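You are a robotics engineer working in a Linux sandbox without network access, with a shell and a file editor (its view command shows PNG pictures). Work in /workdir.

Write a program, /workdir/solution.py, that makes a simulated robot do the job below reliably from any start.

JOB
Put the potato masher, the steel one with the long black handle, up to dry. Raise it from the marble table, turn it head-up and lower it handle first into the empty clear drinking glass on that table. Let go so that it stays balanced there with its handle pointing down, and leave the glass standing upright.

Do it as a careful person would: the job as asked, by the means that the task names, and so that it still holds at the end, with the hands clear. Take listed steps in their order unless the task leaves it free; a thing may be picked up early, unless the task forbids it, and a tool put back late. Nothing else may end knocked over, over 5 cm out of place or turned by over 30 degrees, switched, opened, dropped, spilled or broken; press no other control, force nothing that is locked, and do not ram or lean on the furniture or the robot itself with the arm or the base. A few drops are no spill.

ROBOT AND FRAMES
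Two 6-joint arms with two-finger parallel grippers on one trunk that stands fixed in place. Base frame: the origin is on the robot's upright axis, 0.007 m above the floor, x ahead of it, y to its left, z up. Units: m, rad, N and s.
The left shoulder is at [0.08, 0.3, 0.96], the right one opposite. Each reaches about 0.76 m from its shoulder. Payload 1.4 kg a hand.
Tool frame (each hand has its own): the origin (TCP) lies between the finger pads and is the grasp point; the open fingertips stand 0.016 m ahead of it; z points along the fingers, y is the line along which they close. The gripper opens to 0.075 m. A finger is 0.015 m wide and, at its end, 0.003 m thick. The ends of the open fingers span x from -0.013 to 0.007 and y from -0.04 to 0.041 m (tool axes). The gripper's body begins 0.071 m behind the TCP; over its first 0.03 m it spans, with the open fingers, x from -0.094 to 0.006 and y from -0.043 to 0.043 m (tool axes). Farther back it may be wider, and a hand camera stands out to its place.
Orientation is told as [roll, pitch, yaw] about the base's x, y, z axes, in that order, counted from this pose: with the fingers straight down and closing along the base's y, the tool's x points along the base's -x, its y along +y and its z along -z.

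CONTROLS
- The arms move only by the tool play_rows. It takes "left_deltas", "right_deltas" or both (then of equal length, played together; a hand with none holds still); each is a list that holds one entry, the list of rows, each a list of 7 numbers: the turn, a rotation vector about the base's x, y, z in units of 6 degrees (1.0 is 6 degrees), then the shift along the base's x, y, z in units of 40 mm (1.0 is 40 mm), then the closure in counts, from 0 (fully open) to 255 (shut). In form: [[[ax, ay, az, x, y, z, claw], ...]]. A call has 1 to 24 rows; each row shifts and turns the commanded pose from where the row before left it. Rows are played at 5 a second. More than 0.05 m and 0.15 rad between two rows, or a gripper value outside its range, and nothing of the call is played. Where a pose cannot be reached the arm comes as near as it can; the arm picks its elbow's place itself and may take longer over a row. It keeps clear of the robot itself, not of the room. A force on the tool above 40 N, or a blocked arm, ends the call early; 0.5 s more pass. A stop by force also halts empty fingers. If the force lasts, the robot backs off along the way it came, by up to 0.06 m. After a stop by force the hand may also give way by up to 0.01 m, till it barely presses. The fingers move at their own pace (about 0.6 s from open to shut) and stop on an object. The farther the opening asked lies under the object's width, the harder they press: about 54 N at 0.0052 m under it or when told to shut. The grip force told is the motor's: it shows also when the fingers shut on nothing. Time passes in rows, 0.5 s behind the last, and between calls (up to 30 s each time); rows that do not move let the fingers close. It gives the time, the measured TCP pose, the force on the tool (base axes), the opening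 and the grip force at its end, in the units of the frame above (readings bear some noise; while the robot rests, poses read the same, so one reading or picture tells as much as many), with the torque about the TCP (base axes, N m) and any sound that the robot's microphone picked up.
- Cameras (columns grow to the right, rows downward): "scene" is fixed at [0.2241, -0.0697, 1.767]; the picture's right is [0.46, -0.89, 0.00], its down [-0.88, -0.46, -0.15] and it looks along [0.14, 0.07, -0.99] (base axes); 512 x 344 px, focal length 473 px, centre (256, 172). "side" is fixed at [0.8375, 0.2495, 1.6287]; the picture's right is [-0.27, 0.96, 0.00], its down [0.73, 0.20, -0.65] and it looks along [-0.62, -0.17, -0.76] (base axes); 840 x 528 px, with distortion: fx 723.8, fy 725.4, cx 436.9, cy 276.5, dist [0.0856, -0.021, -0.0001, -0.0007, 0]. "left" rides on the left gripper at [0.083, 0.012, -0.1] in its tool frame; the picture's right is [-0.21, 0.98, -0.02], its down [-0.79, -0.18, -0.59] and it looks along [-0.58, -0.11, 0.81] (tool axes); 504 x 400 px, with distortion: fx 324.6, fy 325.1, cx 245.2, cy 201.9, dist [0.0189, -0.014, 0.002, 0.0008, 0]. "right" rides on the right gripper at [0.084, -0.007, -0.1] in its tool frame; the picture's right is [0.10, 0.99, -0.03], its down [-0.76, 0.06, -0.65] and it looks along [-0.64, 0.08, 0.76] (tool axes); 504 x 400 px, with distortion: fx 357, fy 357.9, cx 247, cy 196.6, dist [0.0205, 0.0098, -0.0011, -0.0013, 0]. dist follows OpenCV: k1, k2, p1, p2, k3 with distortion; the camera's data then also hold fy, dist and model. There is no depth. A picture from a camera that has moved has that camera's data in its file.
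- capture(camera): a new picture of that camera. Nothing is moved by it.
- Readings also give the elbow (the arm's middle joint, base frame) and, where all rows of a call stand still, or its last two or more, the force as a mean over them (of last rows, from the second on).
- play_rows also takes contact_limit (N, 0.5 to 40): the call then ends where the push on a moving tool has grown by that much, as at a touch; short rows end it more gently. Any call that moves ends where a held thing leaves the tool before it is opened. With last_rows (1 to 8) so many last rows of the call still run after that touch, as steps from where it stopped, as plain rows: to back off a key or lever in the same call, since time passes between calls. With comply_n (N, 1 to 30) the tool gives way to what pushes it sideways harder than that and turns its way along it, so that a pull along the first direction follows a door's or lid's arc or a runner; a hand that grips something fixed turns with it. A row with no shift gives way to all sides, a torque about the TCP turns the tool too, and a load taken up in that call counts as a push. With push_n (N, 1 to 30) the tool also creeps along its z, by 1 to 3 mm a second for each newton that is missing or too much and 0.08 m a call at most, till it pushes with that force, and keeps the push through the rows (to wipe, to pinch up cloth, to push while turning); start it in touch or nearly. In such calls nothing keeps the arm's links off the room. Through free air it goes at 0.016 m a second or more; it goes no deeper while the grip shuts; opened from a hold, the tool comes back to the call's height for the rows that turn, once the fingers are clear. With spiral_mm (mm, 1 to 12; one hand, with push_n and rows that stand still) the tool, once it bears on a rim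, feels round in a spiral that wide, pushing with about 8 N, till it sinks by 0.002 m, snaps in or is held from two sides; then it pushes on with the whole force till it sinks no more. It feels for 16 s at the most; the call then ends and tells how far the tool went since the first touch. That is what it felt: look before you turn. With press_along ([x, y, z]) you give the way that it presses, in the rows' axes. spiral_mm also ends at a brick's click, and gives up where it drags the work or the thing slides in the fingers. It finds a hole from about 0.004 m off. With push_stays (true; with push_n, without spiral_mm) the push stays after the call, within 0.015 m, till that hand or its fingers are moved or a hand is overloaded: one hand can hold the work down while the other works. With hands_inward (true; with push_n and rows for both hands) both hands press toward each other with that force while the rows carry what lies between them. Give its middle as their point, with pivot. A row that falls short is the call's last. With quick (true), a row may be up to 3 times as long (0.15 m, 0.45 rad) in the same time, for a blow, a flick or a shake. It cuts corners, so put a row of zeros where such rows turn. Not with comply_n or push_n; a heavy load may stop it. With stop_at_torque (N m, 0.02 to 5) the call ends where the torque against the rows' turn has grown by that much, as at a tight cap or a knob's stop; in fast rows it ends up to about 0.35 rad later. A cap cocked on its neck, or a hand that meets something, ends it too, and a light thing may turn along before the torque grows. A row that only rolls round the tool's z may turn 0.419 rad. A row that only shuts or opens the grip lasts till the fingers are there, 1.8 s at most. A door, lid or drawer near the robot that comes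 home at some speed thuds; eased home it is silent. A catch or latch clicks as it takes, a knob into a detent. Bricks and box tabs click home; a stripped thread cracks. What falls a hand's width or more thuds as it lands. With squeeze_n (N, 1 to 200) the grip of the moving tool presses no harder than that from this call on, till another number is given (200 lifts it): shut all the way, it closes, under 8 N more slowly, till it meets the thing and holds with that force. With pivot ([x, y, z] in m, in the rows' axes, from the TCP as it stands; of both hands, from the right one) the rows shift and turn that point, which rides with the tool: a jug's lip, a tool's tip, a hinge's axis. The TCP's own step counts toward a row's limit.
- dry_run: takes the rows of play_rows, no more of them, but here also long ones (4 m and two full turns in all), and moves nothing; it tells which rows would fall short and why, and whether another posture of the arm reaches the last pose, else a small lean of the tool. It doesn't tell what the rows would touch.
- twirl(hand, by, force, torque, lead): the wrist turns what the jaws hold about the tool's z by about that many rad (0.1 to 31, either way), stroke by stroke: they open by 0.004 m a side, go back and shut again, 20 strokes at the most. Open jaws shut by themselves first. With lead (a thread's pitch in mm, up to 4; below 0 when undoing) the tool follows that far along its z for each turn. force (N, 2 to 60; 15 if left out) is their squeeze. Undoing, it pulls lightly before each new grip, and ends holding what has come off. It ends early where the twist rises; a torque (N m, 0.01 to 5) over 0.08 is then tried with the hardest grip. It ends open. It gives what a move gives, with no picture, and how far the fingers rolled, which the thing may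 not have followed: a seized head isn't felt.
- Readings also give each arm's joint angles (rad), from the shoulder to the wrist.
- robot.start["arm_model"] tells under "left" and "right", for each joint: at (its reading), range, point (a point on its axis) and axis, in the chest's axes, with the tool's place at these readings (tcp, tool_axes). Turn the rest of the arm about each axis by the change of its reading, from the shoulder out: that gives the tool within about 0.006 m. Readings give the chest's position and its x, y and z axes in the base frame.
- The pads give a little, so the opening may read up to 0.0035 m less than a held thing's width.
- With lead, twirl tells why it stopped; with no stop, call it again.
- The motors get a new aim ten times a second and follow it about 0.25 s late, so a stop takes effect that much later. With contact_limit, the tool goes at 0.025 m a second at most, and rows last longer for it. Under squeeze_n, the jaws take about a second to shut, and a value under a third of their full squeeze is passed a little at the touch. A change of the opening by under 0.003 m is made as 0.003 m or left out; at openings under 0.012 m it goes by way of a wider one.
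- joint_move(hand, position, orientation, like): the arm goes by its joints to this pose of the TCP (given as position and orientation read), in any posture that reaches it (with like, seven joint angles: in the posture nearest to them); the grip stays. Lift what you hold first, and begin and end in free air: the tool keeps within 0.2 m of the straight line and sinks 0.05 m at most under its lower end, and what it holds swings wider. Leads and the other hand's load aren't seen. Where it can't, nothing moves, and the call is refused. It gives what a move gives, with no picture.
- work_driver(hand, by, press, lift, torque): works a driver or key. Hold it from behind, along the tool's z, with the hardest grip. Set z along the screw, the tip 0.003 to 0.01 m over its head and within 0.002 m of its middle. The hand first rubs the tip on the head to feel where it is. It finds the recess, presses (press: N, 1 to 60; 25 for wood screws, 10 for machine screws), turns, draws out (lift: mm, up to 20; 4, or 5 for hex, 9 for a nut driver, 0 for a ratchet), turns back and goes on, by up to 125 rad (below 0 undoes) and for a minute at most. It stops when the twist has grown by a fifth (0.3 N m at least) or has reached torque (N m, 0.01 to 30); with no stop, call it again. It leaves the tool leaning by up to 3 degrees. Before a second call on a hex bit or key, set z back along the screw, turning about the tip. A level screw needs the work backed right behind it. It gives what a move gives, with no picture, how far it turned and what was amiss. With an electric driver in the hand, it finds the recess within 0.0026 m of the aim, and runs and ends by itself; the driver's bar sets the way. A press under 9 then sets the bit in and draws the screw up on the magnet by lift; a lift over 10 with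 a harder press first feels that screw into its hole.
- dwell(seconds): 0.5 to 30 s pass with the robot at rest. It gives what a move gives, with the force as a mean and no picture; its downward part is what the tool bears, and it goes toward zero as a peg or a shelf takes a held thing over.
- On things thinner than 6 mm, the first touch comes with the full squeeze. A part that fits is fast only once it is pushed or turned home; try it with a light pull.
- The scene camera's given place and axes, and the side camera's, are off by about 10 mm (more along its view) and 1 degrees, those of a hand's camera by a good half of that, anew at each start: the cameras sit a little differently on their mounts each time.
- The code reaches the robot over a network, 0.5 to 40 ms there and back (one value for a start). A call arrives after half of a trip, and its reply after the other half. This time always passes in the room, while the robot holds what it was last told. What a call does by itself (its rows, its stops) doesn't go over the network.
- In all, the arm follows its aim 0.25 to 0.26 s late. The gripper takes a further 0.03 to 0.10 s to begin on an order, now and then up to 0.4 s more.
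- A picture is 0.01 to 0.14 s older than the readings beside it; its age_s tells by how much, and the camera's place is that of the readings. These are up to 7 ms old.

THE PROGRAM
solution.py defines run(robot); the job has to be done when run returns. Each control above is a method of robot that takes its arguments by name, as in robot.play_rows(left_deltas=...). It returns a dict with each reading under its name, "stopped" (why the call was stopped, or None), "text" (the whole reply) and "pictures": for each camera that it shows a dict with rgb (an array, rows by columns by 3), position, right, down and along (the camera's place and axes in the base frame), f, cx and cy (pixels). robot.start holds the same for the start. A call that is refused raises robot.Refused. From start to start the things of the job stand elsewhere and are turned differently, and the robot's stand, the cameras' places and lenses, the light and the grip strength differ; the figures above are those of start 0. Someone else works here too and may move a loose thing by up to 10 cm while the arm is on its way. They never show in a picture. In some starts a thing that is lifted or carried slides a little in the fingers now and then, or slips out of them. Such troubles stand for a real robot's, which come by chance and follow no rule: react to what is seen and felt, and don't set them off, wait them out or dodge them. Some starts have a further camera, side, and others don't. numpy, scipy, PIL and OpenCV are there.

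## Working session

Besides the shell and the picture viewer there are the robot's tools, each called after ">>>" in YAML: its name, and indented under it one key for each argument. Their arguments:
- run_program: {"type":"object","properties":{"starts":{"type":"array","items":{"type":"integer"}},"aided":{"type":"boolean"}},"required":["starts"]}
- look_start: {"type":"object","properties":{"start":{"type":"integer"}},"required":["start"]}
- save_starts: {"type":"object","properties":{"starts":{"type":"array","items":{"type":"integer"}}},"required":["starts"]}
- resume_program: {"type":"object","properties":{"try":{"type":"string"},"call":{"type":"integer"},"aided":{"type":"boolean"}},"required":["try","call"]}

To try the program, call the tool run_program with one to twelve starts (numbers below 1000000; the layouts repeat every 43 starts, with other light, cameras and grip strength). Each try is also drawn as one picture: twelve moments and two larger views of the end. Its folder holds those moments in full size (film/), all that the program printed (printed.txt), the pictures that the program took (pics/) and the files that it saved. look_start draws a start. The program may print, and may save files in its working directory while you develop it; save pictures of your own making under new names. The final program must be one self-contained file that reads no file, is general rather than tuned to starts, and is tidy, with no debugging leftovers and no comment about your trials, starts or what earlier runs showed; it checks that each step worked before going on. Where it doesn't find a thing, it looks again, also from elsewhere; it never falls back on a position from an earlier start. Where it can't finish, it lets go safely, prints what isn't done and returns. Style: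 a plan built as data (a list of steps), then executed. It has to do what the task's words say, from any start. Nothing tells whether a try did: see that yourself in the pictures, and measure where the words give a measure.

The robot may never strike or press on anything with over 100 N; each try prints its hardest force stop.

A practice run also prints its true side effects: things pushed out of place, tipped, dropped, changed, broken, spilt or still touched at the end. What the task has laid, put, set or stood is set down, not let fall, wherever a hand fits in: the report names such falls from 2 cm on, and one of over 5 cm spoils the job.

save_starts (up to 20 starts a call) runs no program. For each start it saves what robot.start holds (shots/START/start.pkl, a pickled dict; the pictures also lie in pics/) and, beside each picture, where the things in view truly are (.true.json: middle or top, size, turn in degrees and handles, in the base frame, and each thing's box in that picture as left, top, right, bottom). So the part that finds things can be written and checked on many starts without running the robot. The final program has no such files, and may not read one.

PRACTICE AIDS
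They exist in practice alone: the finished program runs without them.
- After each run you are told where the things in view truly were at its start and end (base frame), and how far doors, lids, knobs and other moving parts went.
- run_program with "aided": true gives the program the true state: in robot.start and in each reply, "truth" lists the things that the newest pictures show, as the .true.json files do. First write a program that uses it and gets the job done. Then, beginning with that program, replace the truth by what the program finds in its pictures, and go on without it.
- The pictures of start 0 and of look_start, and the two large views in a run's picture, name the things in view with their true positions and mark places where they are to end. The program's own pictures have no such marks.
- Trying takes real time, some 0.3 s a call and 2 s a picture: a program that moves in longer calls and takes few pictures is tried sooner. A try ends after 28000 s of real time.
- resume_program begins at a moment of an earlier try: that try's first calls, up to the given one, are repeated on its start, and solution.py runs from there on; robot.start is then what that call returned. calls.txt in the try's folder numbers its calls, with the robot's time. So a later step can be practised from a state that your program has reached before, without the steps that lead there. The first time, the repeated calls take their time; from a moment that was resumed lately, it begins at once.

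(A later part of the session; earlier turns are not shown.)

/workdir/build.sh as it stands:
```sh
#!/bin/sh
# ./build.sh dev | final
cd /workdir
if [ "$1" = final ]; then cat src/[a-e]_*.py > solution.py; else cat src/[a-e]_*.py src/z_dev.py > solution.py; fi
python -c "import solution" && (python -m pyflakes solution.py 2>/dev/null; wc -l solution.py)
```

```bash
cd /workdir && cat src/d_job.py
```

```text
# ---------------------------------------------------------------- moving

ROW_TURN, ROW_SHIFT = rad(6), 0.04  # the units of a row
BRISK, STEADY, SLOW, GENTLE = 0.035, 0.02, 0.01, 0.005  # the way gone in a row
PARKED = {hand: links(hand, [0.9 * side, -0.45, 2.05, 1.0, 0, 0])[-1] for hand, side in SIDE.items()}


class Arms:
    """Moves the arms. Rows are counted from the measured pose, so each move makes up for the sag so far."""

    def __init__(self, robot):
        self.robot, self.readings = robot, robot.start
        self.claw = dict.fromkeys(SIDE, 0)

    def tool(self, hand):
        return read_tool(self.readings, hand)

    def width(self, hand):
        return self.readings[hand + '_width']

    def balls(self, hand, tools=None):
        tools = self.tool(hand) if tools is None else tools
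        return as_balls(arm_balls(hand, joints_for(hand, tools)[0]), BALL_RADII)

    def come_to_rest(self):
        self.readings = self.robot.dwell(seconds=1.0)

    def play(self, hand, steps):
        rows = [[*map(float, step), self.claw[hand]] for step in steps]
        self.readings = self.robot.play_rows(**{hand + '_deltas': [rows]})
        return self.readings['stopped']

    def grip(self, hand, opening):
        claw = round(255 * (1 - opening / WIDE_OPEN))
        if claw != self.claw[hand]:
            self.claw[hand] = claw
            self.play(hand, np.zeros((3, 6)))

    def follow(self, hand, way, pace):
        """Lead the tool along close-set poses. Returns why it was stopped, or None."""
        effort = np.maximum(norm(np.diff(way[:, :3, 3], axis=0), axis=1),
                            norm(turn_between(way[:-1], way[1:]), axis=1) / 3.3)
        done = np.concatenate([[0], np.cumsum(effort + 1e-9)])
        way = way[np.searchsorted(done, np.linspace(0, done[-1], int(done[-1] / pace) + 2))]
        steps = np.hstack([turn_between(way[:-1], way[1:]) / ROW_TURN, np.diff(way[:, :3, 3], axis=0) / ROW_SHIFT])
        for rows in np.array_split(np.arange(len(steps)), (len(steps) + 23) // 24):
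            stopped = self.play(hand, steps[rows])
            if stopped:
                return stopped
            tool, aim = self.tool(hand), way[rows[-1] + 1]
            if norm((tool - aim)[:3, 3]) > 0.035 or norm(turn_between(tool, aim)) > 0.2:
                return 'the arm fell short'
        return None

    def line(self, hand, goal, pace):
        return self.follow(hand, blend(self.tool(hand), goal, np.linspace(0, 1, 200)), pace)

    def settle(self, hand, goal, pace, point=np.zeros(3), within=0.004):
        """Go straight to a pose, and correct till this point of the tool is there."""
        for _ in range(4):
            tool = self.tool(hand)
            if norm(place(tool, point) - place(goal, point)) < within and norm(turn_between(tool, goal)) < 0.05:
                break
            stopped = self.line(hand, goal, pace)
            if stopped:
                return stopped
        return None

    def feel(self, hand, goal, pace):
        """Go straight toward a pose, step by step. True if the tool comes to bear on something.

        The force reading is mostly friction, so a touch is told by the soft arm no longer following.
        """
        start = self.tool(hand)
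        length, ahead = norm((goal - start)[:3, 3]), unit((goal - start)[:3, 3])
        gone, lag, slack = 0, 0, 0.024
        while gone < length - pace / 2:
            on_line, onward = blend(start, goal, np.array([gone, gone + pace]) / length)
            stopped = self.line(hand, onward @ inverse(on_line) @ blend(self.tool(hand), on_line, [0.4])[0], BRISK)
            before, gone = gone, (self.tool(hand) - start)[:3, 3] @ ahead
            lag, slack = (0, 0.011) if gone - before > 0.35 * pace else (lag + pace + before - gone, slack)
            if stopped or lag > slack:
                self.line(hand, pose(-0.7 * lag * ahead) @ self.tool(hand), BRISK)
                return True
        return False


# ---------------------------------------------------------------- the job

TABLE_GUESS = 0.76  # where the search begins; the hand's camera and the fingers find the true height
THINNEST_HOLD = 0.0006

# How the held masher is seen to be off from where it is believed, counted from the glass.
Sighting = namedtuple('Sighting', 'heel_error axis_error sight')


def ring(middle, radius, count):
    return middle + radius * heading(np.arange(count) * 2 * np.pi / count)


def parallax(sights, other):
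    """The angle between lines of sight; a difference in their slopes counts for little."""
    return np.arccos(np.clip(unit(sights * [1, 1, 0.4]) @ unit(other * [1, 1, 0.4]), -1, 1))


def agree(sightings):
    """The errors of the heel and of the axis that best suit the sightings, and their discord."""
    heel_errors, axis_errors, sights = map(np.array, zip(*sightings))
    across = unit(np.cross(sights, Z))
    scales = np.stack([across / 0.002, np.cross(across, sights) / 0.004, sights / 0.03], 1)
    heel = np.linalg.lstsq(np.vstack(scales), (scales @ heel_errors[..., None]).ravel(), rcond=None)[0]
    axis = np.linalg.solve(across.T @ across + 0.4 * np.eye(3), across.T @ (across * axis_errors).sum(1))
    return heel, axis, norm(scales @ (heel_errors - heel)[..., None])


def glass_near(view, foot, radius, least=0.55):
    """The spot of the glass within a radius of a guess, or None. The view is levelled by it."""
    matches = find_glasses(view, foot[2], norm(map_points(foot[2]) - foot, axis=-1) < radius, 3)
    return view.level_by(matches[0][0]) if matches and matches[0][1] > least else None


class Job:
    """What is known about the room, and the steps that work in it."""

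    def __init__(self, robot):
        self.robot, self.arms = robot, Arms(robot)
        self.lenses = {hand: (View(hand, robot.start['pictures'][hand], robot.start, 1), self.arms.tool(hand))
                       for hand in SIDE}
        unknown = np.ones((len(MAP_X), len(MAP_Y)), bool)
        self.room = Room(TABLE_GUESS, unknown, unknown)
        self.offset = np.zeros(3)  # what the hands have found the scene camera to be off by
        self.masher = self.grasp = self.held = self.stations = self.backdrop = self.seen_foot = None
        self.holding = self.in_glass = False

    @property
    def held_masher(self):
        return self.arms.tool(self.grasp.hand) @ inverse(self.held)

    @property
    def tip_in_hand(self):
        return place(inverse(self.held), TIP * X)

    @property
    def route(self):
        """The tool's poses at the stations, and after it has withdrawn."""
        tools = pose(self.room.glass) @ self.stations @ self.held
        return np.concatenate([tools, tools[-1:] @ WITHDRAWAL])

    def correct(self, shift):
        """Shift all that is known about the table's top."""
        self.offset = self.offset + shift
        self.room.move(shift)
        if self.grasp.spot is not None:
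            self.grasp = self.grasp._replace(spot=pose(shift * [0.5, 0.5, 1]) @ self.grasp.spot)

    # Looking.

    def look(self, camera, distance):
        if camera in SIDE:
            self.arms.come_to_rest()
        view = View(camera, self.robot.capture(camera=camera)['pictures'][camera], self.arms.readings, distance)
        if camera == 'scene':
            view.frame[:3, 3] += self.offset
        self.check()
        return view

    def views_of(self, hand, marks, count, fixed=None):
        """Views of the marks by a hand's camera, each from another side."""
        fixed = self.fixed_for(hand) if fixed is None else fixed
        tools, sights, merit = plan_vantages(self.room, hand, self.lenses[hand], marks, fixed)
        joints = joints_for(hand, tools)[0]
        apart = np.full(len(tools), rad(50))
        for _ in range(count):
            if not (apart > rad(12)).any():
                return
            effort = norm(joints - joints_for(hand, self.arms.tool(hand))[0], axis=1)
            best = np.argmax(np.where(apart > rad(12), merit + 2.5 * apart - 0.2 * effort, -np.inf))
            apart = np.minimum(apart, parallax(sights, sights[best]))
            try:
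                way = plan_way(self.room, hand, self.arms.tool(hand), tools[best], self.fixed_for(hand))
            except Setback:
                continue
            if not (self.arms.follow(hand, way, BRISK) or self.arms.settle(hand, tools[best], BRISK, within=0.015)):
                yield self.look(hand, 0.42)

    def overviews(self, first):
        """Views in which to search the table: the fixed cameras, then the hands' cameras."""
        yield first
        if 'side' in self.robot.start['pictures']:
            yield self.look('side', 1.0)
        for hand, side in SIDE.items():
            for x, y in ((0.45, 0.1), (0.68, 0.08), (0.55, 0.33)):
                yield from self.views_of(hand, ring([x, y * side, self.room.level], 0.16, 12), 1)
            self.park(hand)

    def sighting(self, views, believed, foot, spread):
        """The sighting of the held masher in views of what has changed, or None."""
        seen, _ = fit_masher(views, believed, (spread, spread, 0.01), rad([12, 3, 3]), -0.16, 0.3, 1200)
        seen, _ = fit_masher(views[:1], seen, (0.003, 0.003, 0.01), rad([5, 1.5, 1.5]), -0.16, 0.2)
        if views[0].masher_support(seen[None])[0] < 0.55:
            return None
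        eye, heel = views[0].eye, place(believed, HEEL * X)
        seen_heel = eye + unit(place(seen, HEEL * X) - eye) * norm(heel - eye)
        return Sighting(seen_heel - heel, (seen - believed)[:3, 0], unit(foot + GLASS_HEIGHT * Z - eye))

    def sight_over_glass(self, view):
        """A sighting of the held masher, or None. It is told from the room behind it by moving it aside."""
        hand, masher = self.grasp.hand, self.held_masher
        self.seen_foot = glass_near(view, self.room.glass, 0.15)
        if self.seen_foot is None:
            return None
        tool = self.arms.tool(hand)
        aside = pose(0.04 * np.outer([1, -1], unit(np.cross(Z, masher[:3, 3] - view.eye))) + 0.01 * Z) @ tool
        joints, play = joints_for(hand, aside)
        gap = between(arm_balls(hand, joints), BALL_RADII, self.arms.balls(view.name))
        self.check(self.arms.line(hand, aside[np.argmax(np.minimum(play, 4 * gap - 0.08))], SLOW))
        self.backdrop = self.look(view.name, view.distance)
        self.backdrop.frame = view.frame
        views = [view.against(self.backdrop), self.backdrop.against(view)]
        views[1].frame = tool @ inverse(self.arms.tool(hand)) @ view.frame
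        self.check(self.arms.settle(hand, tool, SLOW, self.tip_in_hand, 0.01))
        sighting = self.sighting(views, masher, self.seen_foot, 0.024)
        return sighting and sighting._replace(heel_error=sighting.heel_error + self.room.glass - self.seen_foot)

    def measure_over_glass(self):
        """Set the beliefs about the glass and the grip right by two views from the free hand.

        Returns by how much the handle was off.
        """
        hand, foot, masher = self.grasp.hand, self.room.glass, self.held_masher
        marks = np.vstack([ring(foot, 0.05, 6), ring(foot + GLASS_HEIGHT * Z, 0.055, 8),
                           ring(place(masher, HEEL * X), 0.04, 8), ring(place(masher, NECK * X), 0.03, 6)])
        fixed = np.vstack([self.fixed_for(OTHER[hand]), self.arms.balls(hand, self.route)])
        sightings = []
        for sighting in filter(None, map(self.sight_over_glass, self.views_of(OTHER[hand], marks, 6, fixed))):
            for earlier in reversed(sightings):
                heel_error, axis_error, discord = agree([earlier, sighting])
                if parallax(earlier.sight, sighting.sight) > rad(22) and discord < 3:
                    masher = self.held_masher
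                    heel = place(masher, HEEL * X) + heel_error - foot
                    self.held = pose(rotation=turn(np.cross(axis_error @ masher[:3, :3], X))) @ self.held
                    self.room.glass = place(self.held_masher, HEEL * X) - heel
                    return norm(heel_error)
            sightings.append(sighting)
        raise Setback('the handle and the glass are not to be seen together')

    def measure_in_glass(self):
        """By how much the handle is off, across the view of the free hand, which has kept still."""
        view = self.look(self.backdrop.name, self.backdrop.distance)
        view.frame, view.is_level = self.backdrop.frame, True
        foot = glass_near(view, self.seen_foot, 0.025, 0.45)
        if foot is None:
            raise Setback('the glass is not where it was')
        believed = pose(foot - self.room.glass) @ self.held_masher
        sighting = self.sighting([view.against(self.backdrop)], believed, foot, 0.008)
        if sighting is None:
            raise Setback('the handle is not to be seen in the glass')
        return sighting.heel_error

    # Moving.

    def check(self, stopped=None):
        if self.holding and self.arms.width(self.grasp.hand) < THINNEST_HOLD:
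            self.holding = False
            raise Slip('the masher slipped from the fingers')
        if stopped:
            raise Setback(stopped)

    def fixed_for(self, hand):
        """Balls that this hand must go round: the other arm, and the masher where it is held or stands."""
        balls = [self.arms.balls(OTHER[hand])]
        if self.holding and hand != self.grasp.hand:
            balls.append(as_balls(place(self.held_masher, MASHER_BALLS[:, :3]), MASHER_BALLS[:, 3] + 0.01))
        elif self.in_glass and not self.holding:
            balls += [as_balls(ring(self.room.glass + height * Z, 0.45 * height - 0.03, 8), 0.05)
                      for height in (0.13, 0.17, 0.21)]
        return np.vstack(balls)

    def travel(self, hand, goal):
        held = self.held if self.holding and hand == self.grasp.hand else None
        stopped = None
        for _ in range(2):
            way = plan_way(self.room, hand, self.arms.tool(hand), goal, self.fixed_for(hand), held)
            stopped = self.arms.follow(hand, way, BRISK if held is None else STEADY)
            self.check()
            if not stopped:
                break
        self.check(stopped)

    def park(self, hand):
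        if norm((self.arms.tool(hand) - PARKED[hand])[:3, 3]) > 0.04:
            self.travel(hand, PARKED[hand])

    def steer(self, goal, stages=1):
        """Move the held masher straight to a pose."""
        hand = self.grasp.hand
        for aim in blend(self.arms.tool(hand), goal, np.arange(1, stages) / stages) if stages > 1 else []:
            self.check(self.arms.line(hand, aim, SLOW))
        self.check(self.arms.settle(hand, goal, SLOW, self.tip_in_hand, 0.005))

    def touch_down(self, hand, expected):
        """Lower the hand till it bears on something. Returns how far above the expected pose that is."""
        self.arms.feel(hand, pose(-0.04 * Z) @ expected, GENTLE)
        self.check()
        return (self.arms.tool(hand) - expected)[2, 3]

    def lay_down(self):
        """Lower the level masher to the table, let go and draw the hand back."""
        hand = self.grasp.hand
        tool = self.arms.tool(hand)
        self.touch_down(hand, pose((self.room.level + FINGERTIP - tool[2, 3]) * Z) @ tool)
        self.holding = False
        self.arms.grip(hand, GRASP_OPENING)
        self.arms.line(hand, hovering(self.arms.tool(hand)), STEADY)

    def draw_out(self):
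        """Raise the held masher straight up till its tip is clear of the rim."""
        rise = place(self.route[0], self.tip_in_hand)[2] - place(self.held_masher, TIP * X)[2]
        if rise > 0.015:
            self.steer(pose(rise * Z) @ self.arms.tool(self.grasp.hand), int(rise / 0.03) + 1)
        self.in_glass = False

    def plan_stations(self):
        self.stations, rating = plan_stations(self.grasp.hand, self.room.glass, self.held)
        if rating < -0.2:
            raise Setback('the glass is out of reach')

    # The steps.

    def free_hands(self):
        """Lay the masher back on the table if it is held."""
        if not self.holding:
            return
        hand, held = self.grasp.hand, self.grasp.held
        self.park(OTHER[hand])
        if self.in_glass:
            self.draw_out()
        masher = self.held_masher
        if masher[2, 3] > self.room.level + 0.09 or self.room.masher_clearance(masher) < 0:
            spots = np.concatenate([[self.masher], free_spots(self.room)])
            merit = (rate_grasps(self.room, hand, spots @ held) - norm(spots - self.masher, axis=(1, 2)) / 4
                     + 10 * np.minimum(self.room.masher_clearance(spots), 0.07))
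            over_spot = pose(LIFT * Z) @ spots[np.argmax(merit)] @ held
            self.travel(hand, over_spot)
            self.check(self.arms.settle(hand, over_spot, SLOW, within=0.01))
        self.lay_down()

    def clear_view(self):
        for hand in sorted(SIDE, key=lambda hand: self.grasp is not None and hand == self.grasp.hand):
            tool = self.arms.tool(hand)
            if tool[2, 3] < self.room.level + 0.08:
                self.arms.grip(hand, GRASP_OPENING)
                self.arms.line(hand, hovering(tool, self.room.level + 0.11 - tool[2, 3]), STEADY)
            self.park(hand)
            self.arms.grip(hand, WIDE_OPEN)

    def survey(self):
        level, known = TABLE_GUESS + self.offset[2], self.room.glass
        scene = self.look('scene', 1.0)
        top, things = map_table(scene, level)
        cells = map_points(level)
        self.room = Room(level, top, things, known)
        in_reach = np.min([norm((cells - shoulder)[..., :2], axis=-1) for shoulder in SHOULDER.values()], 0) < 0.9
        region = in_reach & (cells[..., 0] > 0.2) & (top | (scene.at(scene.open, cells) < 0.5))

        def hidden_by(points, radii):
            shadows = scene.eye + (points - scene.eye) * (level - scene.eye[2]) / (points[:, 2:] - scene.eye[2])
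            return between(cells[..., None, :], 0, as_balls(shadows, radii)) < 0

        for view in self.overviews(scene):
            masher, support = find_lying_masher(view, level, region)
            if support > 0.58 and not (self.in_glass and norm((place(masher, TIP * X) - known)[:2]) < 0.05):
                break
        else:
            raise Setback('the masher is not to be seen on the table')
        middle = place(masher, NECK * X)
        ray = middle - view.eye
        slide = ray * (level + place(LYING, NECK * X)[2] - middle[2]) / ray[2]
        self.masher, self.in_glass = pose(slide) @ laid_flat(masher, NECK), False
        under_masher = hidden_by(place(self.masher, MASHER_BALLS[:, :3]), MASHER_BALLS[:, 3] + 0.024)
        glass = self.find_glass(scene, region & ~under_masher, known)
        under_glass = hidden_by(glass + np.linspace(0, GLASS_HEIGHT, 4)[:, None] * Z, RIM_RADIUS + 0.024)
        self.room = Room(level, top, things & ~under_masher & ~under_glass, glass)

    def find_glass(self, scene, region, known):
        """The first likely spot of the glass that is known already or that a hand's camera bears out."""
        level = self.room.level
        for view in self.overviews(scene):
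            for glass, support in find_glasses(view, level, region, 4):
                if support < 0.5:
                    break
                ray = place(glass, GLASS_HEIGHT * Z) - view.eye
                foot = glass[:3, 3] + ray * (level - glass[2, 3]) / ray[2]
                if known is not None and norm((foot - known)[:2]) < 0.015:
                    return foot
                hand = min(SIDE, key=lambda hand: norm(foot - SHOULDER[hand]))
                self.room.glass = foot
                marks = np.vstack([ring(foot, 0.07, 8), ring(foot + GLASS_HEIGHT * Z, 0.07, 8)])
                if any(glass_near(near, foot, 0.07) is not None for near in self.views_of(hand, marks, 2)):
                    return foot
        raise Setback('the glass is not to be seen')

    def approach(self):
        """Choose a grasp and bring the open fingers close over it, guided by the hand's camera."""
        self.grasp = plan_grasp(self.room, self.masher)
        hand, approach = self.grasp.hand, self.grasp.approach
        self.park(OTHER[hand])
        self.travel(hand, hovering(self.masher @ approach))
        self.sight_grasp(0.018)
        self.arms.grip(hand, GRASP_OPENING)
        self.check(self.arms.settle(hand, hovering(self.masher @ approach, 0.05), STEADY, within=0.008))
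        self.sight_grasp(0.006)

    def sight_grasp(self, spread):
        hand, approach, _, _ = self.grasp
        along = approach[0, 3]
        view = self.look(hand, 0.2)
        masher, _ = fit_masher([view], self.masher, (spread, spread, 0.7 * spread), rad([3, 3, 3]), along, 0.5, 1200)
        if view.head_match(masher) < 0.66 and (along > NECK or view.masher_support(masher[None])[0] < 0.66):
            raise Setback('the masher is not where it was')
        self.correct(place(masher, along * X) - place(self.masher, along * X))
        self.masher = laid_flat(masher, along)
        tool = self.masher @ approach
        if joints_for(hand, tool)[1] < 0.02 or self.room.hand_clearance(tool) < 0.004:
            raise Setback('this grasp is out of reach')

    def take(self):
        hand, approach, held, _ = self.grasp
        tool, by_handle = self.masher @ approach, held[0, 3] < NECK
        self.check(self.arms.settle(hand, pose(0.026 * Z) @ tool, SLOW))
        height = self.touch_down(hand, tool)
        if not -0.035 < height < 0.02:
            raise Setback('the fingers did not meet the table where it should be')
        self.correct(height * Z)
        if by_handle:
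            self.arms.grip(hand, 0.032)
            self.touch_down(hand, tool)
        self.arms.grip(hand, 0)
        thinnest, thickest = (0.008, 0.026) if by_handle else (THINNEST_HOLD, 0.007)
        if not thinnest < self.arms.width(hand) < thickest:
            raise Setback('the fingers missed the masher')
        self.holding, self.held = True, held
        self.check(self.arms.settle(hand, pose(LIFT * Z) @ self.arms.tool(hand), SLOW, within=0.008))

    def shift(self):
        hand, _, held, spot = self.grasp
        self.check(self.arms.settle(hand, pose(LIFT * Z) @ spot @ held, SLOW, within=0.01))
        self.lay_down()

    def check_hold(self):
        view = self.look(self.grasp.hand, 0.15)
        masher, _ = fit_masher([view], self.held_masher, (0.006, 0.006, 0.006), rad([6, 1.5, 1.5]), 0, 1)
        if view.head_match(masher) < 0.55:
            raise Setback('the plate does not sit square in the fingers')

    def upend(self):
        self.plan_stations()
        self.travel(self.grasp.hand, self.route[0])

    def centre(self):
        for _ in range(4):
            self.draw_out()
            self.steer(self.route[0])
            if self.measure_over_glass() < 0.014:
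                self.steer(self.route[0])
                return
            self.plan_stations()
            swept = self.arms.balls(self.grasp.hand, blend(self.arms.tool(self.grasp.hand), self.route[0], [0.5, 1]))
            if between(swept[:, :3], swept[:, 3], self.arms.balls(OTHER[self.grasp.hand])) < 0.02:
                self.park(OTHER[self.grasp.hand])
        raise Setback('the handle does not come to rest over the glass')

    def enter(self):
        self.in_glass = True
        blocked = self.arms.feel(self.grasp.hand, self.route[1], SLOW)
        self.check('the handle met something on its way in' if blocked else None)
        error = self.measure_in_glass()
        if norm(error) > 0.018:
            raise Setback('the handle is not where it should be in the glass')
        self.room.glass = self.room.glass - error

    def seat(self):
        self.steer(self.route[2], 5)
        self.touch_down(self.grasp.hand, self.route[3])
        tip = self.measure_in_glass() + place(self.held_masher, TIP * X) - self.room.glass
        if abs(tip[2] - GLASS_FLOOR) > 0.016 or norm(tip[:2]) > RIM_RADIUS:
            raise Setback('the handle is not on the floor of the glass')

    def release(self):
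        """Open the fingers by degrees, so that the masher settles against the rim, and withdraw them."""
        hand = self.grasp.hand
        self.park(OTHER[hand])
        self.holding, tool = False, self.arms.tool(hand)
        for opening in (0.006, 0.01, 0.015, 0.022, 0.035, 0.06):
            self.arms.grip(hand, opening)
        for aim in blend(tool, tool @ WITHDRAWAL, [0.15, 0.35, 0.6, 1]):
            self.arms.line(hand, aim, GENTLE)

    def verify(self):
        foot = self.room.glass
        hand = min(SIDE, key=lambda hand: norm(foot - SHOULDER[hand]))
        marks = np.vstack([ring(foot + height * Z, 0.06, 8) for height in (0, 0.1, 0.2)])
        for view in itertools.chain([self.look('scene', 1.0)], self.views_of(hand, marks, 4)):
            seen_foot = glass_near(view, foot, 0.08, 0.5)
            if seen_foot is not None and find_standing_masher(view, seen_foot)[1] > 0.55:
                return
        raise Setback('the masher is not to be seen standing in the glass')
```

```bash
cd /workdir && cat src/e_run.py src/z_dev.py dev.py show.py calls.py
```

```text
# ---------------------------------------------------------------- the plan

# A step is skipped unless its condition holds. The work goes on with the step named under "then",
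# else with the next one; after a setback it goes on with the step named under "retry".
Step = namedtuple('Step', 'name action condition then retry', defaults=(None, None, 'free the hands'))
PLAN = [
    Step('free the hands', Job.free_hands),
    Step('draw the arms out of the view', Job.clear_view),
    Step('find the masher and the glass', Job.survey),
    Step('bring a hand over the masher', Job.approach),
    Step('take the masher and raise it', Job.take),
    Step('lay it within easy reach', Job.shift, lambda job: job.grasp.spot is not None, then='free the hands'),
    Step('see that it sits in the fingers', Job.check_hold),
    Step('turn it head-up', Job.upend),
    Step('centre its handle over the glass', Job.centre),
    Step('lower the handle into the glass', Job.enter, retry='centre its handle over the glass'),
    Step('set it on the floor of the glass', Job.seat, retry='centre its handle over the glass'),
    Step('let go', Job.release),
    Step('draw the hand away', Job.clear_view, retry='draw the hand away'),
    Step('see that it stands in the upright glass', Job.verify),
    Step('draw the arms clear', Job.clear_view, retry='draw the arms clear'),
]
MOST_SETBACKS, MOST_STEPS = 9, 110


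def give_up(job, index, errors):
    for action in (Job.free_hands, Job.clear_view):
        try:
            action(job)
        except errors as error:
            print(f'While giving up: {error}.')
    print('Not done: ' + '; '.join(step.name for step in PLAN[index:] if step.condition is None) + '.')


def run(robot):
    job, errors = Job(robot), (Setback, robot.Refused)
    names = [step.name for step in PLAN]
    index = setbacks = 0
    for _ in range(MOST_STEPS):
        if index == len(PLAN):
            print('Done: the masher stands handle down in the glass.')
            return
        step = PLAN[index]
        if step.condition and not step.condition(job):
            index += 1
            continue
        try:
            step.action(job)
            index = names.index(step.then) if step.then else index + 1
        except errors as error:
            print(f'Could not {step.name}: {error}.')
            setbacks += 1
            if setbacks == MOST_SETBACKS:
                break
            index = names.index(step.retry)
            if isinstance(error, Slip):
                index = names.index('draw the hand away') if job.in_glass else 0
    give_up(job, index, errors)


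# ================================================================ practice wrapper
import pickle, time, traceback
np.set_printoptions(precision=3, suppress=True, linewidth=220)
_LOG = []; _TRUTH = {}
def _mm(v): return np.round(np.asarray(v) * 1e3).astype(int)
def _tm(m):
    M = pose(m['centre'], about(Z, rad(m['yaw'])) @ about(Y, -rad(m['tilt'])))
    a = unit(np.array(m['centre']) - m['handles'][0])
    if abs(a[2]) > 0.3: M[:3, 0] = a
    return M @ pose(.128 * X)
def _tg(g): return np.array([*g['centre'][:2], g['foot_top_z'][0]])
class _Spy:
    def __init__(s, r): s._r = r; s.start = r.start; s.Refused = r.Refused; s.last = r.start; s.tag = ''; s.n = 0
    def capture(s, camera):
        o = s._r.capture(camera=camera); s.n += 1
        for t in o.get('truth') or []: _TRUTH[t['name']] = t
        p = dict(o['pictures'][camera]); p['rgb'] = cv2.imencode('.png', p['rgb'])[1]
        _LOG.append(dict(kind='cap', n=s.n, tag=s.tag, camera=camera, pic=p, readings={k: v for k, v in s.last.items() if k not in ('pictures', 'truth')},
                         truth={t['name']: t for t in o.get('truth') or []}))
        return o
    def __getattr__(s, name):
        def call(**kw):
            s.last = o = getattr(s._r, name)(**kw); s.n += 1
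            _LOG.append(dict(kind=name, n=s.n, tag=s.tag, kw=kw, out={k: v for k, v in o.items() if k not in ('pictures', 'truth')}))
            for l in o['text'].split('\n'):
                if 'reach' in l or 'heard' in l or ('stopped' in l and 'as much as' not in l): print('   !', s.n, l)
            return o
        return call
def _wrap(owner, name, after):
    f = owner[name] if isinstance(owner, dict) else getattr(owner, name)
    def g(*a, **k):
        r = f(*a, **k)
        try: after(r, *a)
        except Exception: traceback.print_exc()
        return r
    if isinstance(owner, dict): owner[name] = g
    else: setattr(owner, name, g)
def _note(key, value):
    [e for e in _LOG if e['kind'] == 'cap'][-1].setdefault(key, []).append(value)
def _a_fit(r, views, guess, *a):
    _note('masher', (r[0], r[1], guess, a, views[0].frame.copy()))
    if len(a) > 2: print('   fit %.2f' % r[1], np.ravel(views[0].masher_support(r[0][None])).round(2), 'moved', _mm(place(r[0], a[2] * X) - place(guess, a[2] * X)))
def _a_glass(r, view, level, region, count):
    _note('glass', (r, map_points(level)[region].mean(0), view.frame.copy())); print('   glass', [(_mm(a[:3, 3]).tolist(), round(float(b), 2)) for a, b in r[:2]])
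def _true(job):
    """true tip from the glass and axis, carried from the last picture to now by the readings"""
    e = [e for e in _LOG if e['kind'] == 'cap'][-1]; T = e['truth']
    if 'potato masher' not in T or 'juice glass' not in T: return None
    h = job.grasp.hand; M = job.arms.tool(h) @ inverse(read_tool(e['readings'], h)) @ _tm(T['potato masher'])
    return place(M, TIP * X) - _tg(T['juice glass']), M[:3, 0], T['juice glass']['tilt']
def _report(job, what, extra=0):
    M = job.held_masher; tip = place(M, TIP * X) - job.room.glass + extra; t = _true(job)
    print('   %s tip' % what, _mm(tip), np.degrees(M[:2, 0]).round(), *(() if t is None else ('ERR', _mm(tip - t[0]), np.degrees(M[:2, 0] - t[1][:2]).round(), 'tilt', t[2])))
def _a_agree(r, s): print('   agree', _mm(r[0]), 'discord %.1f parallax %.0f' % (r[2], np.degrees(parallax(s[0].sight, s[1].sight))))
def _a_grasp(g, room, M):
    print('   masher', _mm(M[:3, 3]), 'yaw %.0f' % np.degrees(bearing_of(M[:3, 0])), g.hand, 'at', _mm(g.held[:2, 3]), 'tilt %.0f roll %.0f skew %.0f' % tuple(np.degrees([np.arccos(-g.held[2, 2]), np.arcsin(g.held[2, 1]), turn_between(g.held, g.approach)[2]])),
          'ease %.2f' % rate_grasps(room, g.hand, (M @ g.approach)[None])[0], 'direct' if g.spot is None else ('to', _mm(g.spot[:3, 3]), round(np.degrees(bearing_of(g.spot[:3, 0])))))
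_wrap(globals(), 'fit_masher', _a_fit); _wrap(globals(), 'find_glasses', _a_glass); _wrap(globals(), 'plan_grasp', _a_grasp)
_wrap(globals(), 'find_lying_masher', lambda r, *a: print('   lying %.2f' % r[1]))
_wrap(Job, 'measure_over_glass', lambda r, job: _report(job, 'over')); _wrap(Job, 'measure_in_glass', lambda r, job: _report(job, 'in %s' % _mm(r), r)); _wrap(globals(), 'agree', _a_agree)
_wrap(View, 'head_match', lambda r, *a: print('   head %.2f' % r)); _wrap(globals(), 'find_standing_masher', lambda r, v, f: print('   standing %s %.2f lean %.0f' % (v.name, r[1], np.degrees(np.arccos(r[0][2, 0])))))
_wrap(Job, 'touch_down', lambda r, *a: print('   touch', _mm(r)))
_wrap(Arms, 'grip', lambda r, arms, hand, o: o == 0 and print('   width', arms.width(hand), arms.readings[hand + '_finger_force']))
def _step(st):
    def act(job):
        job.robot.tag = st.action.__name__; print(f'[{job.robot.n} t={job.arms.readings["clock"]:.0f}]', st.action.__name__); st.action(job)
    return st._replace(action=act)
PLAN = [_step(s) for s in PLAN]
MOST_SETBACKS = 4
_run = run
def run(robot):
    try: _run(_Spy(robot))
    finally:
        pickle.dump(_LOG, open('log.pkl', 'wb')); open('trace.txt', 'w').write('\n'.join(_OUT) + '\n')
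_OUT = []; _print = print
def print(*a):
    t = ' '.join(map(str, a)); _OUT.append(t)
    if t[0] not in ' [': _print(t[:110])
import pickle,json,glob,time,sys,os
src=''.join(open(f).read() for f in sorted(glob.glob('/workdir/src/[a-e]_*.py')))
exec(compile(src,'core','exec'))
np.set_printoptions(precision=3,suppress=True,linewidth=200)
def shot(i):
    d=pickle.load(open(f'/workdir/shots/{i}/start.pkl','rb'))
    T={x['name']:x for f in glob.glob(f'/workdir/shots/{i}/pics/*.true.json') for x in json.load(open(f))['things']}
    return d,T
def true_masher(m):
    return pose(m['centre'],about(Z,rad(m['yaw']))@about(Y,-rad(m['tilt'])))@pose(.128*X)
def true_glass(g): return np.array([*g['centre'][:2],g['foot_top_z'][0]])
def draw_masher(im,v,M,col=(0,0,255)):
    P=np.vstack([HEAD_LINES[:,:3],np.linspace(HEEL,NECK,8)[:,None]*X])
    for u in v.project(place(M,P)): cv2.circle(im,tuple(int(round(a)) for a in u),1,col,-1)
def draw_glass(im,v,g,col=(255,0,0)):
    o=heading(np.linspace(0,6.28,24))
    for u in v.project(np.vstack([g+o*FOOT_RADIUS,g+o*RIM_RADIUS+Z*GLASS_HEIGHT])): cv2.circle(im,tuple(int(round(a)) for a in u),0,col,-1)
def tile(ims,n,out='/workdir/tmp/a.png',size=None):
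    if size: ims=[cv2.resize(i,size,interpolation=cv2.INTER_AREA) for i in ims]
    while len(ims)%n: ims.append(np.zeros_like(ims[0]))
    cv2.imwrite(out,np.vstack([np.hstack(ims[k:k+n]) for k in range(0,len(ims),n)]))
def label(im,t): cv2.putText(im,str(t),(5,20),0,0.6,(0,0,255),2); return im
def load(run):
    L=pickle.load(open(glob.glob(f'/workdir/runs/{run}/log.pkl')[0],'rb'))
    for e in L:
        if e['kind']=='cap': e['pic']['rgb']=cv2.imdecode(e['pic']['rgb'],1)
    return L
def view_of(e):
    return View(e['camera'],e['pic'],e['readings'],1. if e['camera'] in('scene','side') else .2 if e['tag']=='approach' else .42)
def annotated(e):
    v=view_of(e); im=e['pic']['rgb'][...,::-1].copy(); im=cv2.convertScaleAbs(im,alpha=200/max(np.percentile(im,90),60))
    cv2.drawContours(im,cv2.findContours((v.open<.5).astype(np.uint8),cv2.RETR_LIST,cv2.CHAIN_APPROX_NONE)[0],-1,(0,200,200),1)
    if e.get('masher'):
        m=e['masher'][-1] if e['tag']!='survey' else max(e['masher'],key=lambda m:m[1]); v.frame=m[4]; draw_masher(im,v,m[0])
    if e.get('glass') and e['glass'][0][0]:
        o=heading(np.linspace(0,6.28,24)); g=e['glass'][0][0][0][0]; v.frame=e['glass'][0][2]
        for u in v.project(place(g,np.vstack([o*FOOT_RADIUS,o*RIM_RADIUS+Z*GLASS_HEIGHT]))): cv2.circle(im,tuple(int(round(a)) for a in u),1,(255,0,0),-1)
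    return label(im,f"{e['n']} {e['tag']}")
exec(open('/workdir/dev.py').read())
ims=[]
for a in sys.argv[2:]:
    run,ns=a.split(':'); L={e['n']:e for e in load(run) if e['kind']=='cap'}
    for n in ns.split(','):
        if '-' in n: lo,hi=map(int,n.split('-')); ims+=[annotated(L[k]) for k in L if lo<=k<=hi]
        elif n.isdigit(): ims.append(annotated(L[int(n)]))
        else: ims+=[annotated(e) for e in L.values() if e['tag']==n]
tile(ims,int(sys.argv[1]),size=(441,350))
exec(open('/workdir/dev.py').read())
L=pickle.load(open(f'/workdir/runs/{sys.argv[1]}/log.pkl','rb')); lo,hi=map(int,sys.argv[2:4]); prev=None
for e in L:
    if e['kind']!='play_rows': continue
    o=e['out']; h='left' if 'left_deltas' in e['kw'] else 'right'; r=np.array(e['kw'][h+'_deltas'][0])
    if lo<=e['n']<=hi and prev:
        A,B=read_tool(prev,h),read_tool(o,h)
        print(e['n'],e['tag'],h[0],len(r),'cmd',(r[:,3:6].sum(0)*40).round().astype(int),(r[:,:3].sum(0)*6).round(1),'did',((B-A)[:3,3]*1e3).round().astype(int),np.degrees(turn_between(A,B)).round(1),'z',B[2,3],'F',o[h+'_contact_force'],'w',o[h+'_width'],(o['stopped'] or '')[11:18])
    prev=o
```

```bash
cd /workdir && ./build.sh dev && ls runs | tail -5
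```

```text
1428 solution.py
018_start17
019_start17
020_start17
021_start17
022_start17
```

>>> run_program:
  starts: [0,17,21,28,18,22]
  aided: true

```text
start 0: the program ran to its end; ended at 129 s after 105 calls; force stops 0; side effects: none; picture: runs/023_start0/film.png
truly, at the start (base frame, m): potato masher middle [0.409, 0.219, 0.765], turned -93.0 degrees; juice glass middle [0.416, -0.058, 0.805], turned -179.0 degrees; ladle middle [0.398, 0.489, 0.796], turned -162.0 degrees; paper napkin middle [0.111, 0.6, 0.753], its own corners [[0.097, 0.712, 0.754], [-0.001, 0.586, 0.753], [0.125, 0.488, 0.753], [0.223, 0.614, 0.753]], 100% lying open
truly, at the end (base frame, m): potato masher middle [0.394, -0.076, 0.88], turned -144.0 degrees; juice glass middle [0.418, -0.057, 0.805], turned 180.0 degrees; ladle middle [0.398, 0.489, 0.796], turned -162.0 degrees; paper napkin middle [0.111, 0.6, 0.753], its own corners [[0.097, 0.712, 0.754], [-0.001, 0.586, 0.753], [0.125, 0.488, 0.753], [0.223, 0.614, 0.753]], 100% lying open; wiping cloth middle [0.276, 0.733, 0.753], its own corners [[0.244, 0.854, 0.756], [0.153, 0.739, 0.754], [0.306, 0.616, 0.754], [0.398, 0.732, 0.754]], 100% lying open; banknote middle [-0.021, 0.661, 0.753], its own corners [[-0.102, 0.682, 0.753], [0.012, 0.584, 0.753], [0.06, 0.64, 0.753], [-0.054, 0.738, 0.753]], 100% lying open; banknote middle [0.037, 0.729, 0.753], its own corners [[-0.045, 0.744, 0.753], [0.075, 0.655, 0.753], [0.12, 0.714, 0.753], [-0.001, 0.804, 0.753]], 100% lying open
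Done: the masher stands handle down in the glass.

start 17: the program ran to its end; ended at 162 s after 120 calls; force stops 0; side effects: none; picture: runs/023_start17/film.png
truly, at the start (base frame, m): potato masher middle [0.48, -0.122, 0.77], turned 156.0 degrees; juice glass middle [0.691, 0.137, 0.81], turned -99.0 degrees; ladle middle [0.334, -0.32, 0.801], turned 55.0 degrees
truly, at the end (base frame, m): potato masher middle [0.67, 0.114, 0.885], turned -138.0 degrees; juice glass middle [0.691, 0.137, 0.81], turned -100.0 degrees; wiping cloth middle [0.329, -0.693, 0.759], its own corners [[0.266, -0.802, 0.761], [0.413, -0.784, 0.759], [0.389, -0.589, 0.759], [0.242, -0.607, 0.759]], 100% lying open; ladle middle [0.334, -0.32, 0.801], turned 55.0 degrees; banknote checker lamp switch middle [0.247, -0.879, 0.919], turned to 0.0 degrees (shut 0.0, open 90.0)
truly, parts that move: banknote checker lamp switch turns from 0 (shut) to 90 (open) degrees: 0 at the start, 0 to 0 on the way, 0 at the end
Done: the masher stands handle down in the glass.

start 21: the program ran to its end; ended at 301 s after 239 calls; force stops 0; side effects: none; picture: runs/023_start21/film.png
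truly, at the start (base frame, m): potato masher middle [0.44, -0.18, 0.774], turned -130.0 degrees; juice glass middle [0.718, 0.1, 0.814], turned -135.0 degrees; ladle middle [0.449, -0.423, 0.805], turned -30.0 degrees; wiping cloth middle [0.357, -0.733, 0.763], its own corners [[0.293, -0.841, 0.765], [0.44, -0.825, 0.763], [0.418, -0.629, 0.763], [0.271, -0.646, 0.763]], 100% lying open
truly, at the end (base frame, m): potato masher middle [0.715, 0.081, 0.89], turned -109.0 degrees; juice glass middle [0.722, 0.111, 0.814], turned -140.0 degrees; ladle middle [0.449, -0.423, 0.805], turned -30.0 degrees; wiping cloth middle [0.357, -0.733, 0.763], its own corners [[0.293, -0.841, 0.765], [0.44, -0.825, 0.763], [0.418, -0.629, 0.763], [0.271, -0.646, 0.763]], 100% lying open
Could not lay it within easy reach: the masher slipped from the fingers.
Could not lay it within easy reach: the masher slipped from the fingers.
Done: the masher stands handle down in the glass.

start 28: the program ran to its end; ended at 129 s after 103 calls; force stops 0; side effects: none; picture: runs/023_start28/film.png
truly, at the start (base frame, m): potato masher middle [0.435, -0.086, 0.768], turned 89.0 degrees; juice glass middle [0.703, 0.071, 0.808], turned 82.0 degrees; ladle middle [0.379, -0.444, 0.799], turned 4.0 degrees
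truly, at the end (base frame, m): potato masher middle [0.708, 0.101, 0.884], turned 86.0 degrees; juice glass middle [0.703, 0.071, 0.808], turned 82.0 degrees; ladle middle [0.379, -0.444, 0.799], turned 4.0 degrees; wiping cloth middle [0.286, -0.804, 0.757], its own corners [[0.216, -0.908, 0.759], [0.363, -0.899, 0.757], [0.352, -0.703, 0.757], [0.204, -0.712, 0.757]], 100% lying open
Done: the masher stands handle down in the glass.

start 18: the program ran to its end; ended at 501 s after 372 calls; force stops 0; side effects: none; picture: runs/023_start18/film.png
truly, at the start (base frame, m): potato masher middle [0.566, 0.074, 0.764], turned 134.0 degrees; juice glass middle [0.719, -0.103, 0.804], turned 162.0 degrees
truly, at the end (base frame, m): potato masher middle [0.59, -0.172, 0.764], turned 119.0 degrees; juice glass middle [0.721, -0.115, 0.804], turned 161.0 degrees
Could not bring a hand over the masher: the masher is not where it was.
Could not set it on the floor of the glass: the glass is not where it was.
Could not centre its handle over the glass: the handle does not come to rest over the glass.
Could not set it on the floor of the glass: the glass is not where it was.
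Not done: set it on the floor of the glass; let go; draw the hand away; see that it stands in the upright glas

start 22: the program ran to its end; ended at 174 s after 143 calls; force stops 0; side effects: none; picture: runs/023_start22/film.png
truly, at the start (base frame, m): potato masher middle [0.515, 0.202, 0.763], turned -53.0 degrees; juice glass middle [0.681, -0.055, 0.803], turned 63.0 degrees; ladle middle [0.466, 0.448, 0.794], turned 180.0 degrees; paper napkin middle [0.106, 0.554, 0.751], its own corners [[0.102, 0.668, 0.752], [-0.007, 0.55, 0.751], [0.111, 0.441, 0.751], [0.219, 0.559, 0.751]], 100% lying open
truly, at the end (base frame, m): potato masher middle [0.68, -0.085, 0.879], turned -99.0 degrees; juice glass middle [0.681, -0.054, 0.803], turned 63.0 degrees; paper napkin middle [0.106, 0.554, 0.751], its own corners [[0.102, 0.668, 0.752], [-0.007, 0.55, 0.751], [0.111, 0.441, 0.751], [0.219, 0.559, 0.751]], 100% lying open; ladle middle [0.466, 0.448, 0.794], turned 180.0 degrees
Done: the masher stands handle down in the glass.
```

```bash
cd /workdir && for s in 0 17 28 22; do echo == $s; cat runs/023_start$s/trace.txt | cut -c1-170; done
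```

```text
== 0
[0 t=0] free_hands
[0 t=0] clear_view
[2 t=5] survey
   lying 0.86
   glass [([396, -50, 767], 0.87), ([294, -9, 756], 0.46)]
   glass [([407, -75, 740], 0.7), ([407, -71, 776], 0.43)]
[6 t=11] approach
   masher [386  95 781] yaw -94 left at [0 0] tilt 0 roll 0 skew 0 ease 0.92 direct
   fit 0.75 [0.61 0.91] moved [ 16 -11 -12]
   head 0.91
   fit 0.59 [0.36 0.84] moved [3 2 2]
   head 0.92
[14 t=24] take
   touch 5
   width 0.0025 54.0
[27 t=35] check_hold
   fit 0.63 [0.2  0.65] moved [-2 -8 -3]
   head 0.94
[29 t=36] upend
[31 t=44] centre
   glass [([393, -60, 749], 0.88), ([368, -179, 735], 0.69)]
   fit 0.77 [0.99 0.39] moved [12 15  3]
   fit 0.87 [1.   0.39] moved [-1  0  1]
   glass [([410, -85, 725], 0.55), ([443, -72, 711], 0.46)]
   glass [([410, -71, 734], 0.83), ([404, -74, 735], 0.78)]
   fit 0.83 [0.97 0.55] moved [-27   9 -21]
   fit 0.91 [0.98 0.64] moved [-2  0  1]
   agree [ -8 -14  39] discord 4.1 parallax 24
   glass [([399, -60, 737], 0.73), ([405, -53, 732], 0.68)]
   fit 0.67 [0.98 0.43] moved [ 2 21  3]
   fit 0.87 [0.99 0.44] moved [ 7  6 -3]
   agree [11 -4  3] discord 1.9 parallax 29
   over tip [ 11  -6 158] [ 0. -1.] ERR [ 6 -3  3] [ 3. -1.] tilt 0
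[60 t=80] enter
   glass [([411, -34, 758], 0.69), ([410, -34, 759], 0.59)]
   fit 0.89 [0.99 0.7 ] moved [-3  7 -3]
   fit 0.93 [0.99 0.7 ] moved [-1  0  0]
   in [-9  5 -2] tip [-10   6  45] [-0.  0.] ERR [-1 -1  0] [2. 0.] tilt 0
[73 t=90] seat
   touch -1
   glass [([415, -31, 755], 0.65), ([413, -32, 757], 0.53)]
   fit 0.73 [0.82 0.52] moved [ 1 -3  1]
   fit 0.76 [0.82 0.51] moved [0 0 0]
   in [ 1 -1  0] tip [17  6  7] [-14. -12.] ERR [3 0 0] [ 1. -0.] tilt 0
[91 t=105] release
[102 t=122] clear_view
[104 t=129] verify
   glass [([414, -60, 764], 0.63), ([358, -53, 743], 0.38)]
   fit 0.67 [0.79 0.41] moved [ 3  2 -3]
   standing scene 0.67 lean 13
[105 t=129] clear_view
Done: the masher stands handle down in the glass.
== 17
[0 t=0] free_hands
[0 t=0] clear_view
[2 t=5] survey
   lying 0.87
   glass [([694, 138, 767], 0.89), ([387, -192, 766], 0.51)]
   glass [([685, 131, 775], 0.94), ([685, 132, 776], 0.9)]
[6 t=12] approach
   masher [361 -69 781] yaw 155 left at [0 0] tilt 20 roll 0 skew 0 ease 1.00 direct
   fit 0.63 [0.44 0.85] moved [ 2 -6 -4]
   head 0.85
   fit 0.56 [0.3  0.83] moved [1 5 3]
   head 0.87
[14 t=25] take
   touch 5
   width 0.0025 57.3
[26 t=36] check_hold
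   fit 0.52 [0.2  0.53] moved [-1  2 -3]
   head 0.86
[28 t=38] upend
[30 t=50] centre
   glass [([686, 150, 783], 0.76), ([686, 149, 783], 0.75)]
   fit 0.77 [0.91 0.47] moved [ 1  8 11]
   fit 0.84 [0.94 0.47] moved [-5 -8  3]
   glass [([683, 159, 768], 0.75), ([685, 160, 766], 0.73)]
   fit 0.67 [0.83 0.44] moved [-6 17  0]
   fit 0.79 [0.87 0.47] moved [3 0 2]
   agree [14 19 -5] discord 1.8 parallax 48
   over tip [ 17  19 141] [-1. -2.] ERR [-2  1  3] [-2.  2.] tilt 0
   glass [([700, 159, 763], 0.75), ([716, 171, 749], 0.73)]
   fit 0.44 [0.87 0.45] moved [-19  14 -23]
   fit 0.79 [0.88 0.44] moved [1 1 0]
   glass [([699, 195, 755], 0.72), ([699, 195, 755], 0.71)]
   fit 0.60 [0.87 0.32] moved [ -2 -15 -22]
   fit 0.78 [0.9  0.33] moved [-2 -6  2]
   agree [9 7 0] discord 2.8 parallax 43
   over tip [ 12  10 166] [-0. -5.] ERR [4 8 3] [ 1. -4.] tilt 0
[70 t=106] enter
   glass [([684, 155, 714], 0.64), ([684, 155, 714], 0.58)]
   fit 0.80 [0.98 0.42] moved [ -2 -10  -4]
   fit 0.87 [0.98 0.42] moved [ 0 -1  0]
   in [ 1 -5 -6] tip [ 0 -5 45] [-0.  0.] ERR [ 2  3 -5] [ 2. -3.] tilt 0
[84 t=117] seat
   touch -5
   glass [([685, 156, 714], 0.62), ([685, 155, 715], 0.56)]
   fit 0.81 [0.95 0.56] moved [ 1  0 11]
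   fit 0.88 [0.96 0.56] moved [-1 -3  3]
   in [5 0 1] tip [22 13  4] [-13. -15.] ERR [ 9  1 -3] [-0. -3.] tilt 0
[105 t=135] release
[117 t=155] clear_view
[119 t=162] verify
   glass [([694, 137, 771], 0.72), ([689, 137, 780], 0.62)]
   fit 0.74 [0.88 0.47] moved [ 2 -1  5]
   standing scene 0.74 lean 23
[120 t=162] clear_view
Done: the masher stands handle down in the glass.
== 28
[0 t=0] free_hands
[0 t=0] clear_view
[2 t=5] survey
   lying 0.73
   glass [([713, 71, 762], 0.87), ([706, 71, 769], 0.78)]
   glass [([717, 62, 754], 0.85), ([718, 61, 754], 0.84)]
[6 t=13] approach
   masher [448  41 781] yaw 88 left at [0 0] tilt 10 roll 0 skew 0 ease 1.00 direct
   fit 0.63 [0.41 0.86] moved [-15   3  -5]
   head 0.88
   fit 0.56 [0.34 0.78] moved [-2  0  1]
   head 0.85
[13 t=22] take
   touch 4
   width 0.0024 52.3
[27 t=35] check_hold
   fit 0.62 [0.2  0.63] moved [-1  6  0]
   head 0.95
[29 t=37] upend
[31 t=46] centre
   glass [([710, 67, 771], 0.85), ([709, 66, 772], 0.82)]
   fit 0.80 [0.95 0.52] moved [ 3 -8  2]
   fit 0.88 [0.96 0.57] moved [ 2  2 -2]
   glass [([715, 76, 756], 0.76), ([715, 76, 757], 0.73)]
   fit 0.65 [0.84 0.44] moved [ 10   8 -13]
   fit 0.78 [0.87 0.46] moved [ 0  5 -2]
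   agree [-4  1 -8] discord 0.4 parallax 29
   over tip [ -2   2 145] [2. 0.] ERR [-3  1 -3] [ 2. -0.] tilt 0
[54 t=74] enter
   glass [([705, 78, 755], 0.71), ([705, 77, 756], 0.65)]
   fit 0.88 [0.97 0.71] moved [ 1  6 -3]
   fit 0.91 [0.96 0.71] moved [0 0 0]
   in [ 1 -1 -1] tip [ 1 -1 50] [-0. -0.] ERR [-2  0 -6] [ 2. -0.] tilt 0
[68 t=85] seat
   touch -6
   glass [([705, 78, 755], 0.68), ([705, 80, 754], 0.63)]
   fit 0.87 [0.98 0.67] moved [-2  9 -6]
   fit 0.92 [0.99 0.68] moved [1 0 0]
   in [0 3 3] tip [  3 -16   6] [ 2. 19.] ERR [-2 -1 -2] [2. 0.] tilt 0
[88 t=102] release
[100 t=122] clear_view
[102 t=128] verify
   glass [([690, 74, 769], 0.76), ([698, 75, 764], 0.67)]
   fit 0.82 [0.89 0.67] moved [ 3 -1  1]
   standing scene 0.82 lean 20
[103 t=128] clear_view
Done: the masher stands handle down in the glass.
== 22
[0 t=0] free_hands
[0 t=0] clear_view
[2 t=5] survey
   lying 0.80
   glass [([697, -59, 759], 0.86), ([703, -61, 754], 0.78)]
   glass [([702, -50, 756], 0.86), ([717, -38, 772], 0.59)]
[6 t=11] approach
   masher [610  95 781] yaw -52 left at [-122    0] tilt 10 roll 0 skew 0 ease 1.00 ('to', array([475,   3, 781]), -90)
   fit 0.75 [0.71 0.84] moved [-12  -5 -23]
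   head 0.84
   fit 0.75 [0.73 0.77] moved [-3 -1  1]
   head 0.86
[14 t=25] take
   touch 14
   touch 13
   width 0.0175 57.3
[34 t=42] shift
   touch 0
[51 t=60] free_hands
[51 t=60] clear_view
[53 t=67] survey
   lying 0.82
   glass [([682, -65, 752], 0.87), ([688, -68, 747], 0.78)]
[54 t=67] approach
   masher [478   2 773] yaw -91 right at [0 0] tilt 20 roll 0 skew 0 ease 1.00 direct
   fit 0.61 [0.41 0.83] moved [ 0 15 -3]
   head 0.83
   fit 0.54 [0.34 0.76] moved [-3 -1  1]
   head 0.83
[61 t=78] take
   touch 9
   width 0.0024 57.1
[73 t=89] check_hold
   fit 0.57 [0.2 0.6] moved [ -6  -3 -13]
   head 0.96
[75 t=91] upend
[77 t=100] centre
   glass [([691, -58, 745], 0.88), ([698, -60, 742], 0.85)]
   fit 0.71 [0.8  0.36] moved [10  1  1]
   fit 0.75 [0.85 0.46] moved [ 3 -3 -7]
   glass [([678, -64, 735], 0.86), ([679, -66, 732], 0.83)]
   fit 0.72 [0.91 0.33] moved [ 12   0 -11]
   fit 0.80 [0.91 0.34] moved [ 0 -3 -1]
   agree [ 1 -8 -7] discord 1.8 parallax 37
   over tip [  3  -7 143] [2. 1.] ERR [-1  4 -4] [ 0. -2.] tilt 0
[98 t=125] enter
   glass [([691, -61, 734], 0.8), ([691, -62, 734], 0.73)]
   fit 0.84 [0.99 0.51] moved [ 4 -3  2]
   fit 0.89 [0.99 0.5 ] moved [ 0 -2 -1]
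   in [ 1 -3  3] tip [ 1 -3 58] [ 0. -0.] ERR [-2  0 -3] [ 2. -2.] tilt 0
[111 t=134] seat
   touch 2
   glass [([690, -58, 736], 0.75), ([692, -62, 734], 0.67)]
   fit 0.90 [0.98 0.82] moved [-4  3  2]
   fit 0.95 [0.98 0.81] moved [0 1 0]
   in [ 0  5 -3] tip [ 4 23  7] [ -1. -19.] ERR [ 2  4 -2] [-1.  0.] tilt 0
[129 t=150] release
[140 t=168] clear_view
[142 t=174] verify
   glass [([675, -50, 763], 0.71), ([729, 6, 771], 0.5)]
   fit 0.75 [0.85 0.53] moved [1 0 2]
   standing scene 0.75 lean 21
[143 t=174] clear_view
Done: the masher stands handle down in the glass.
```

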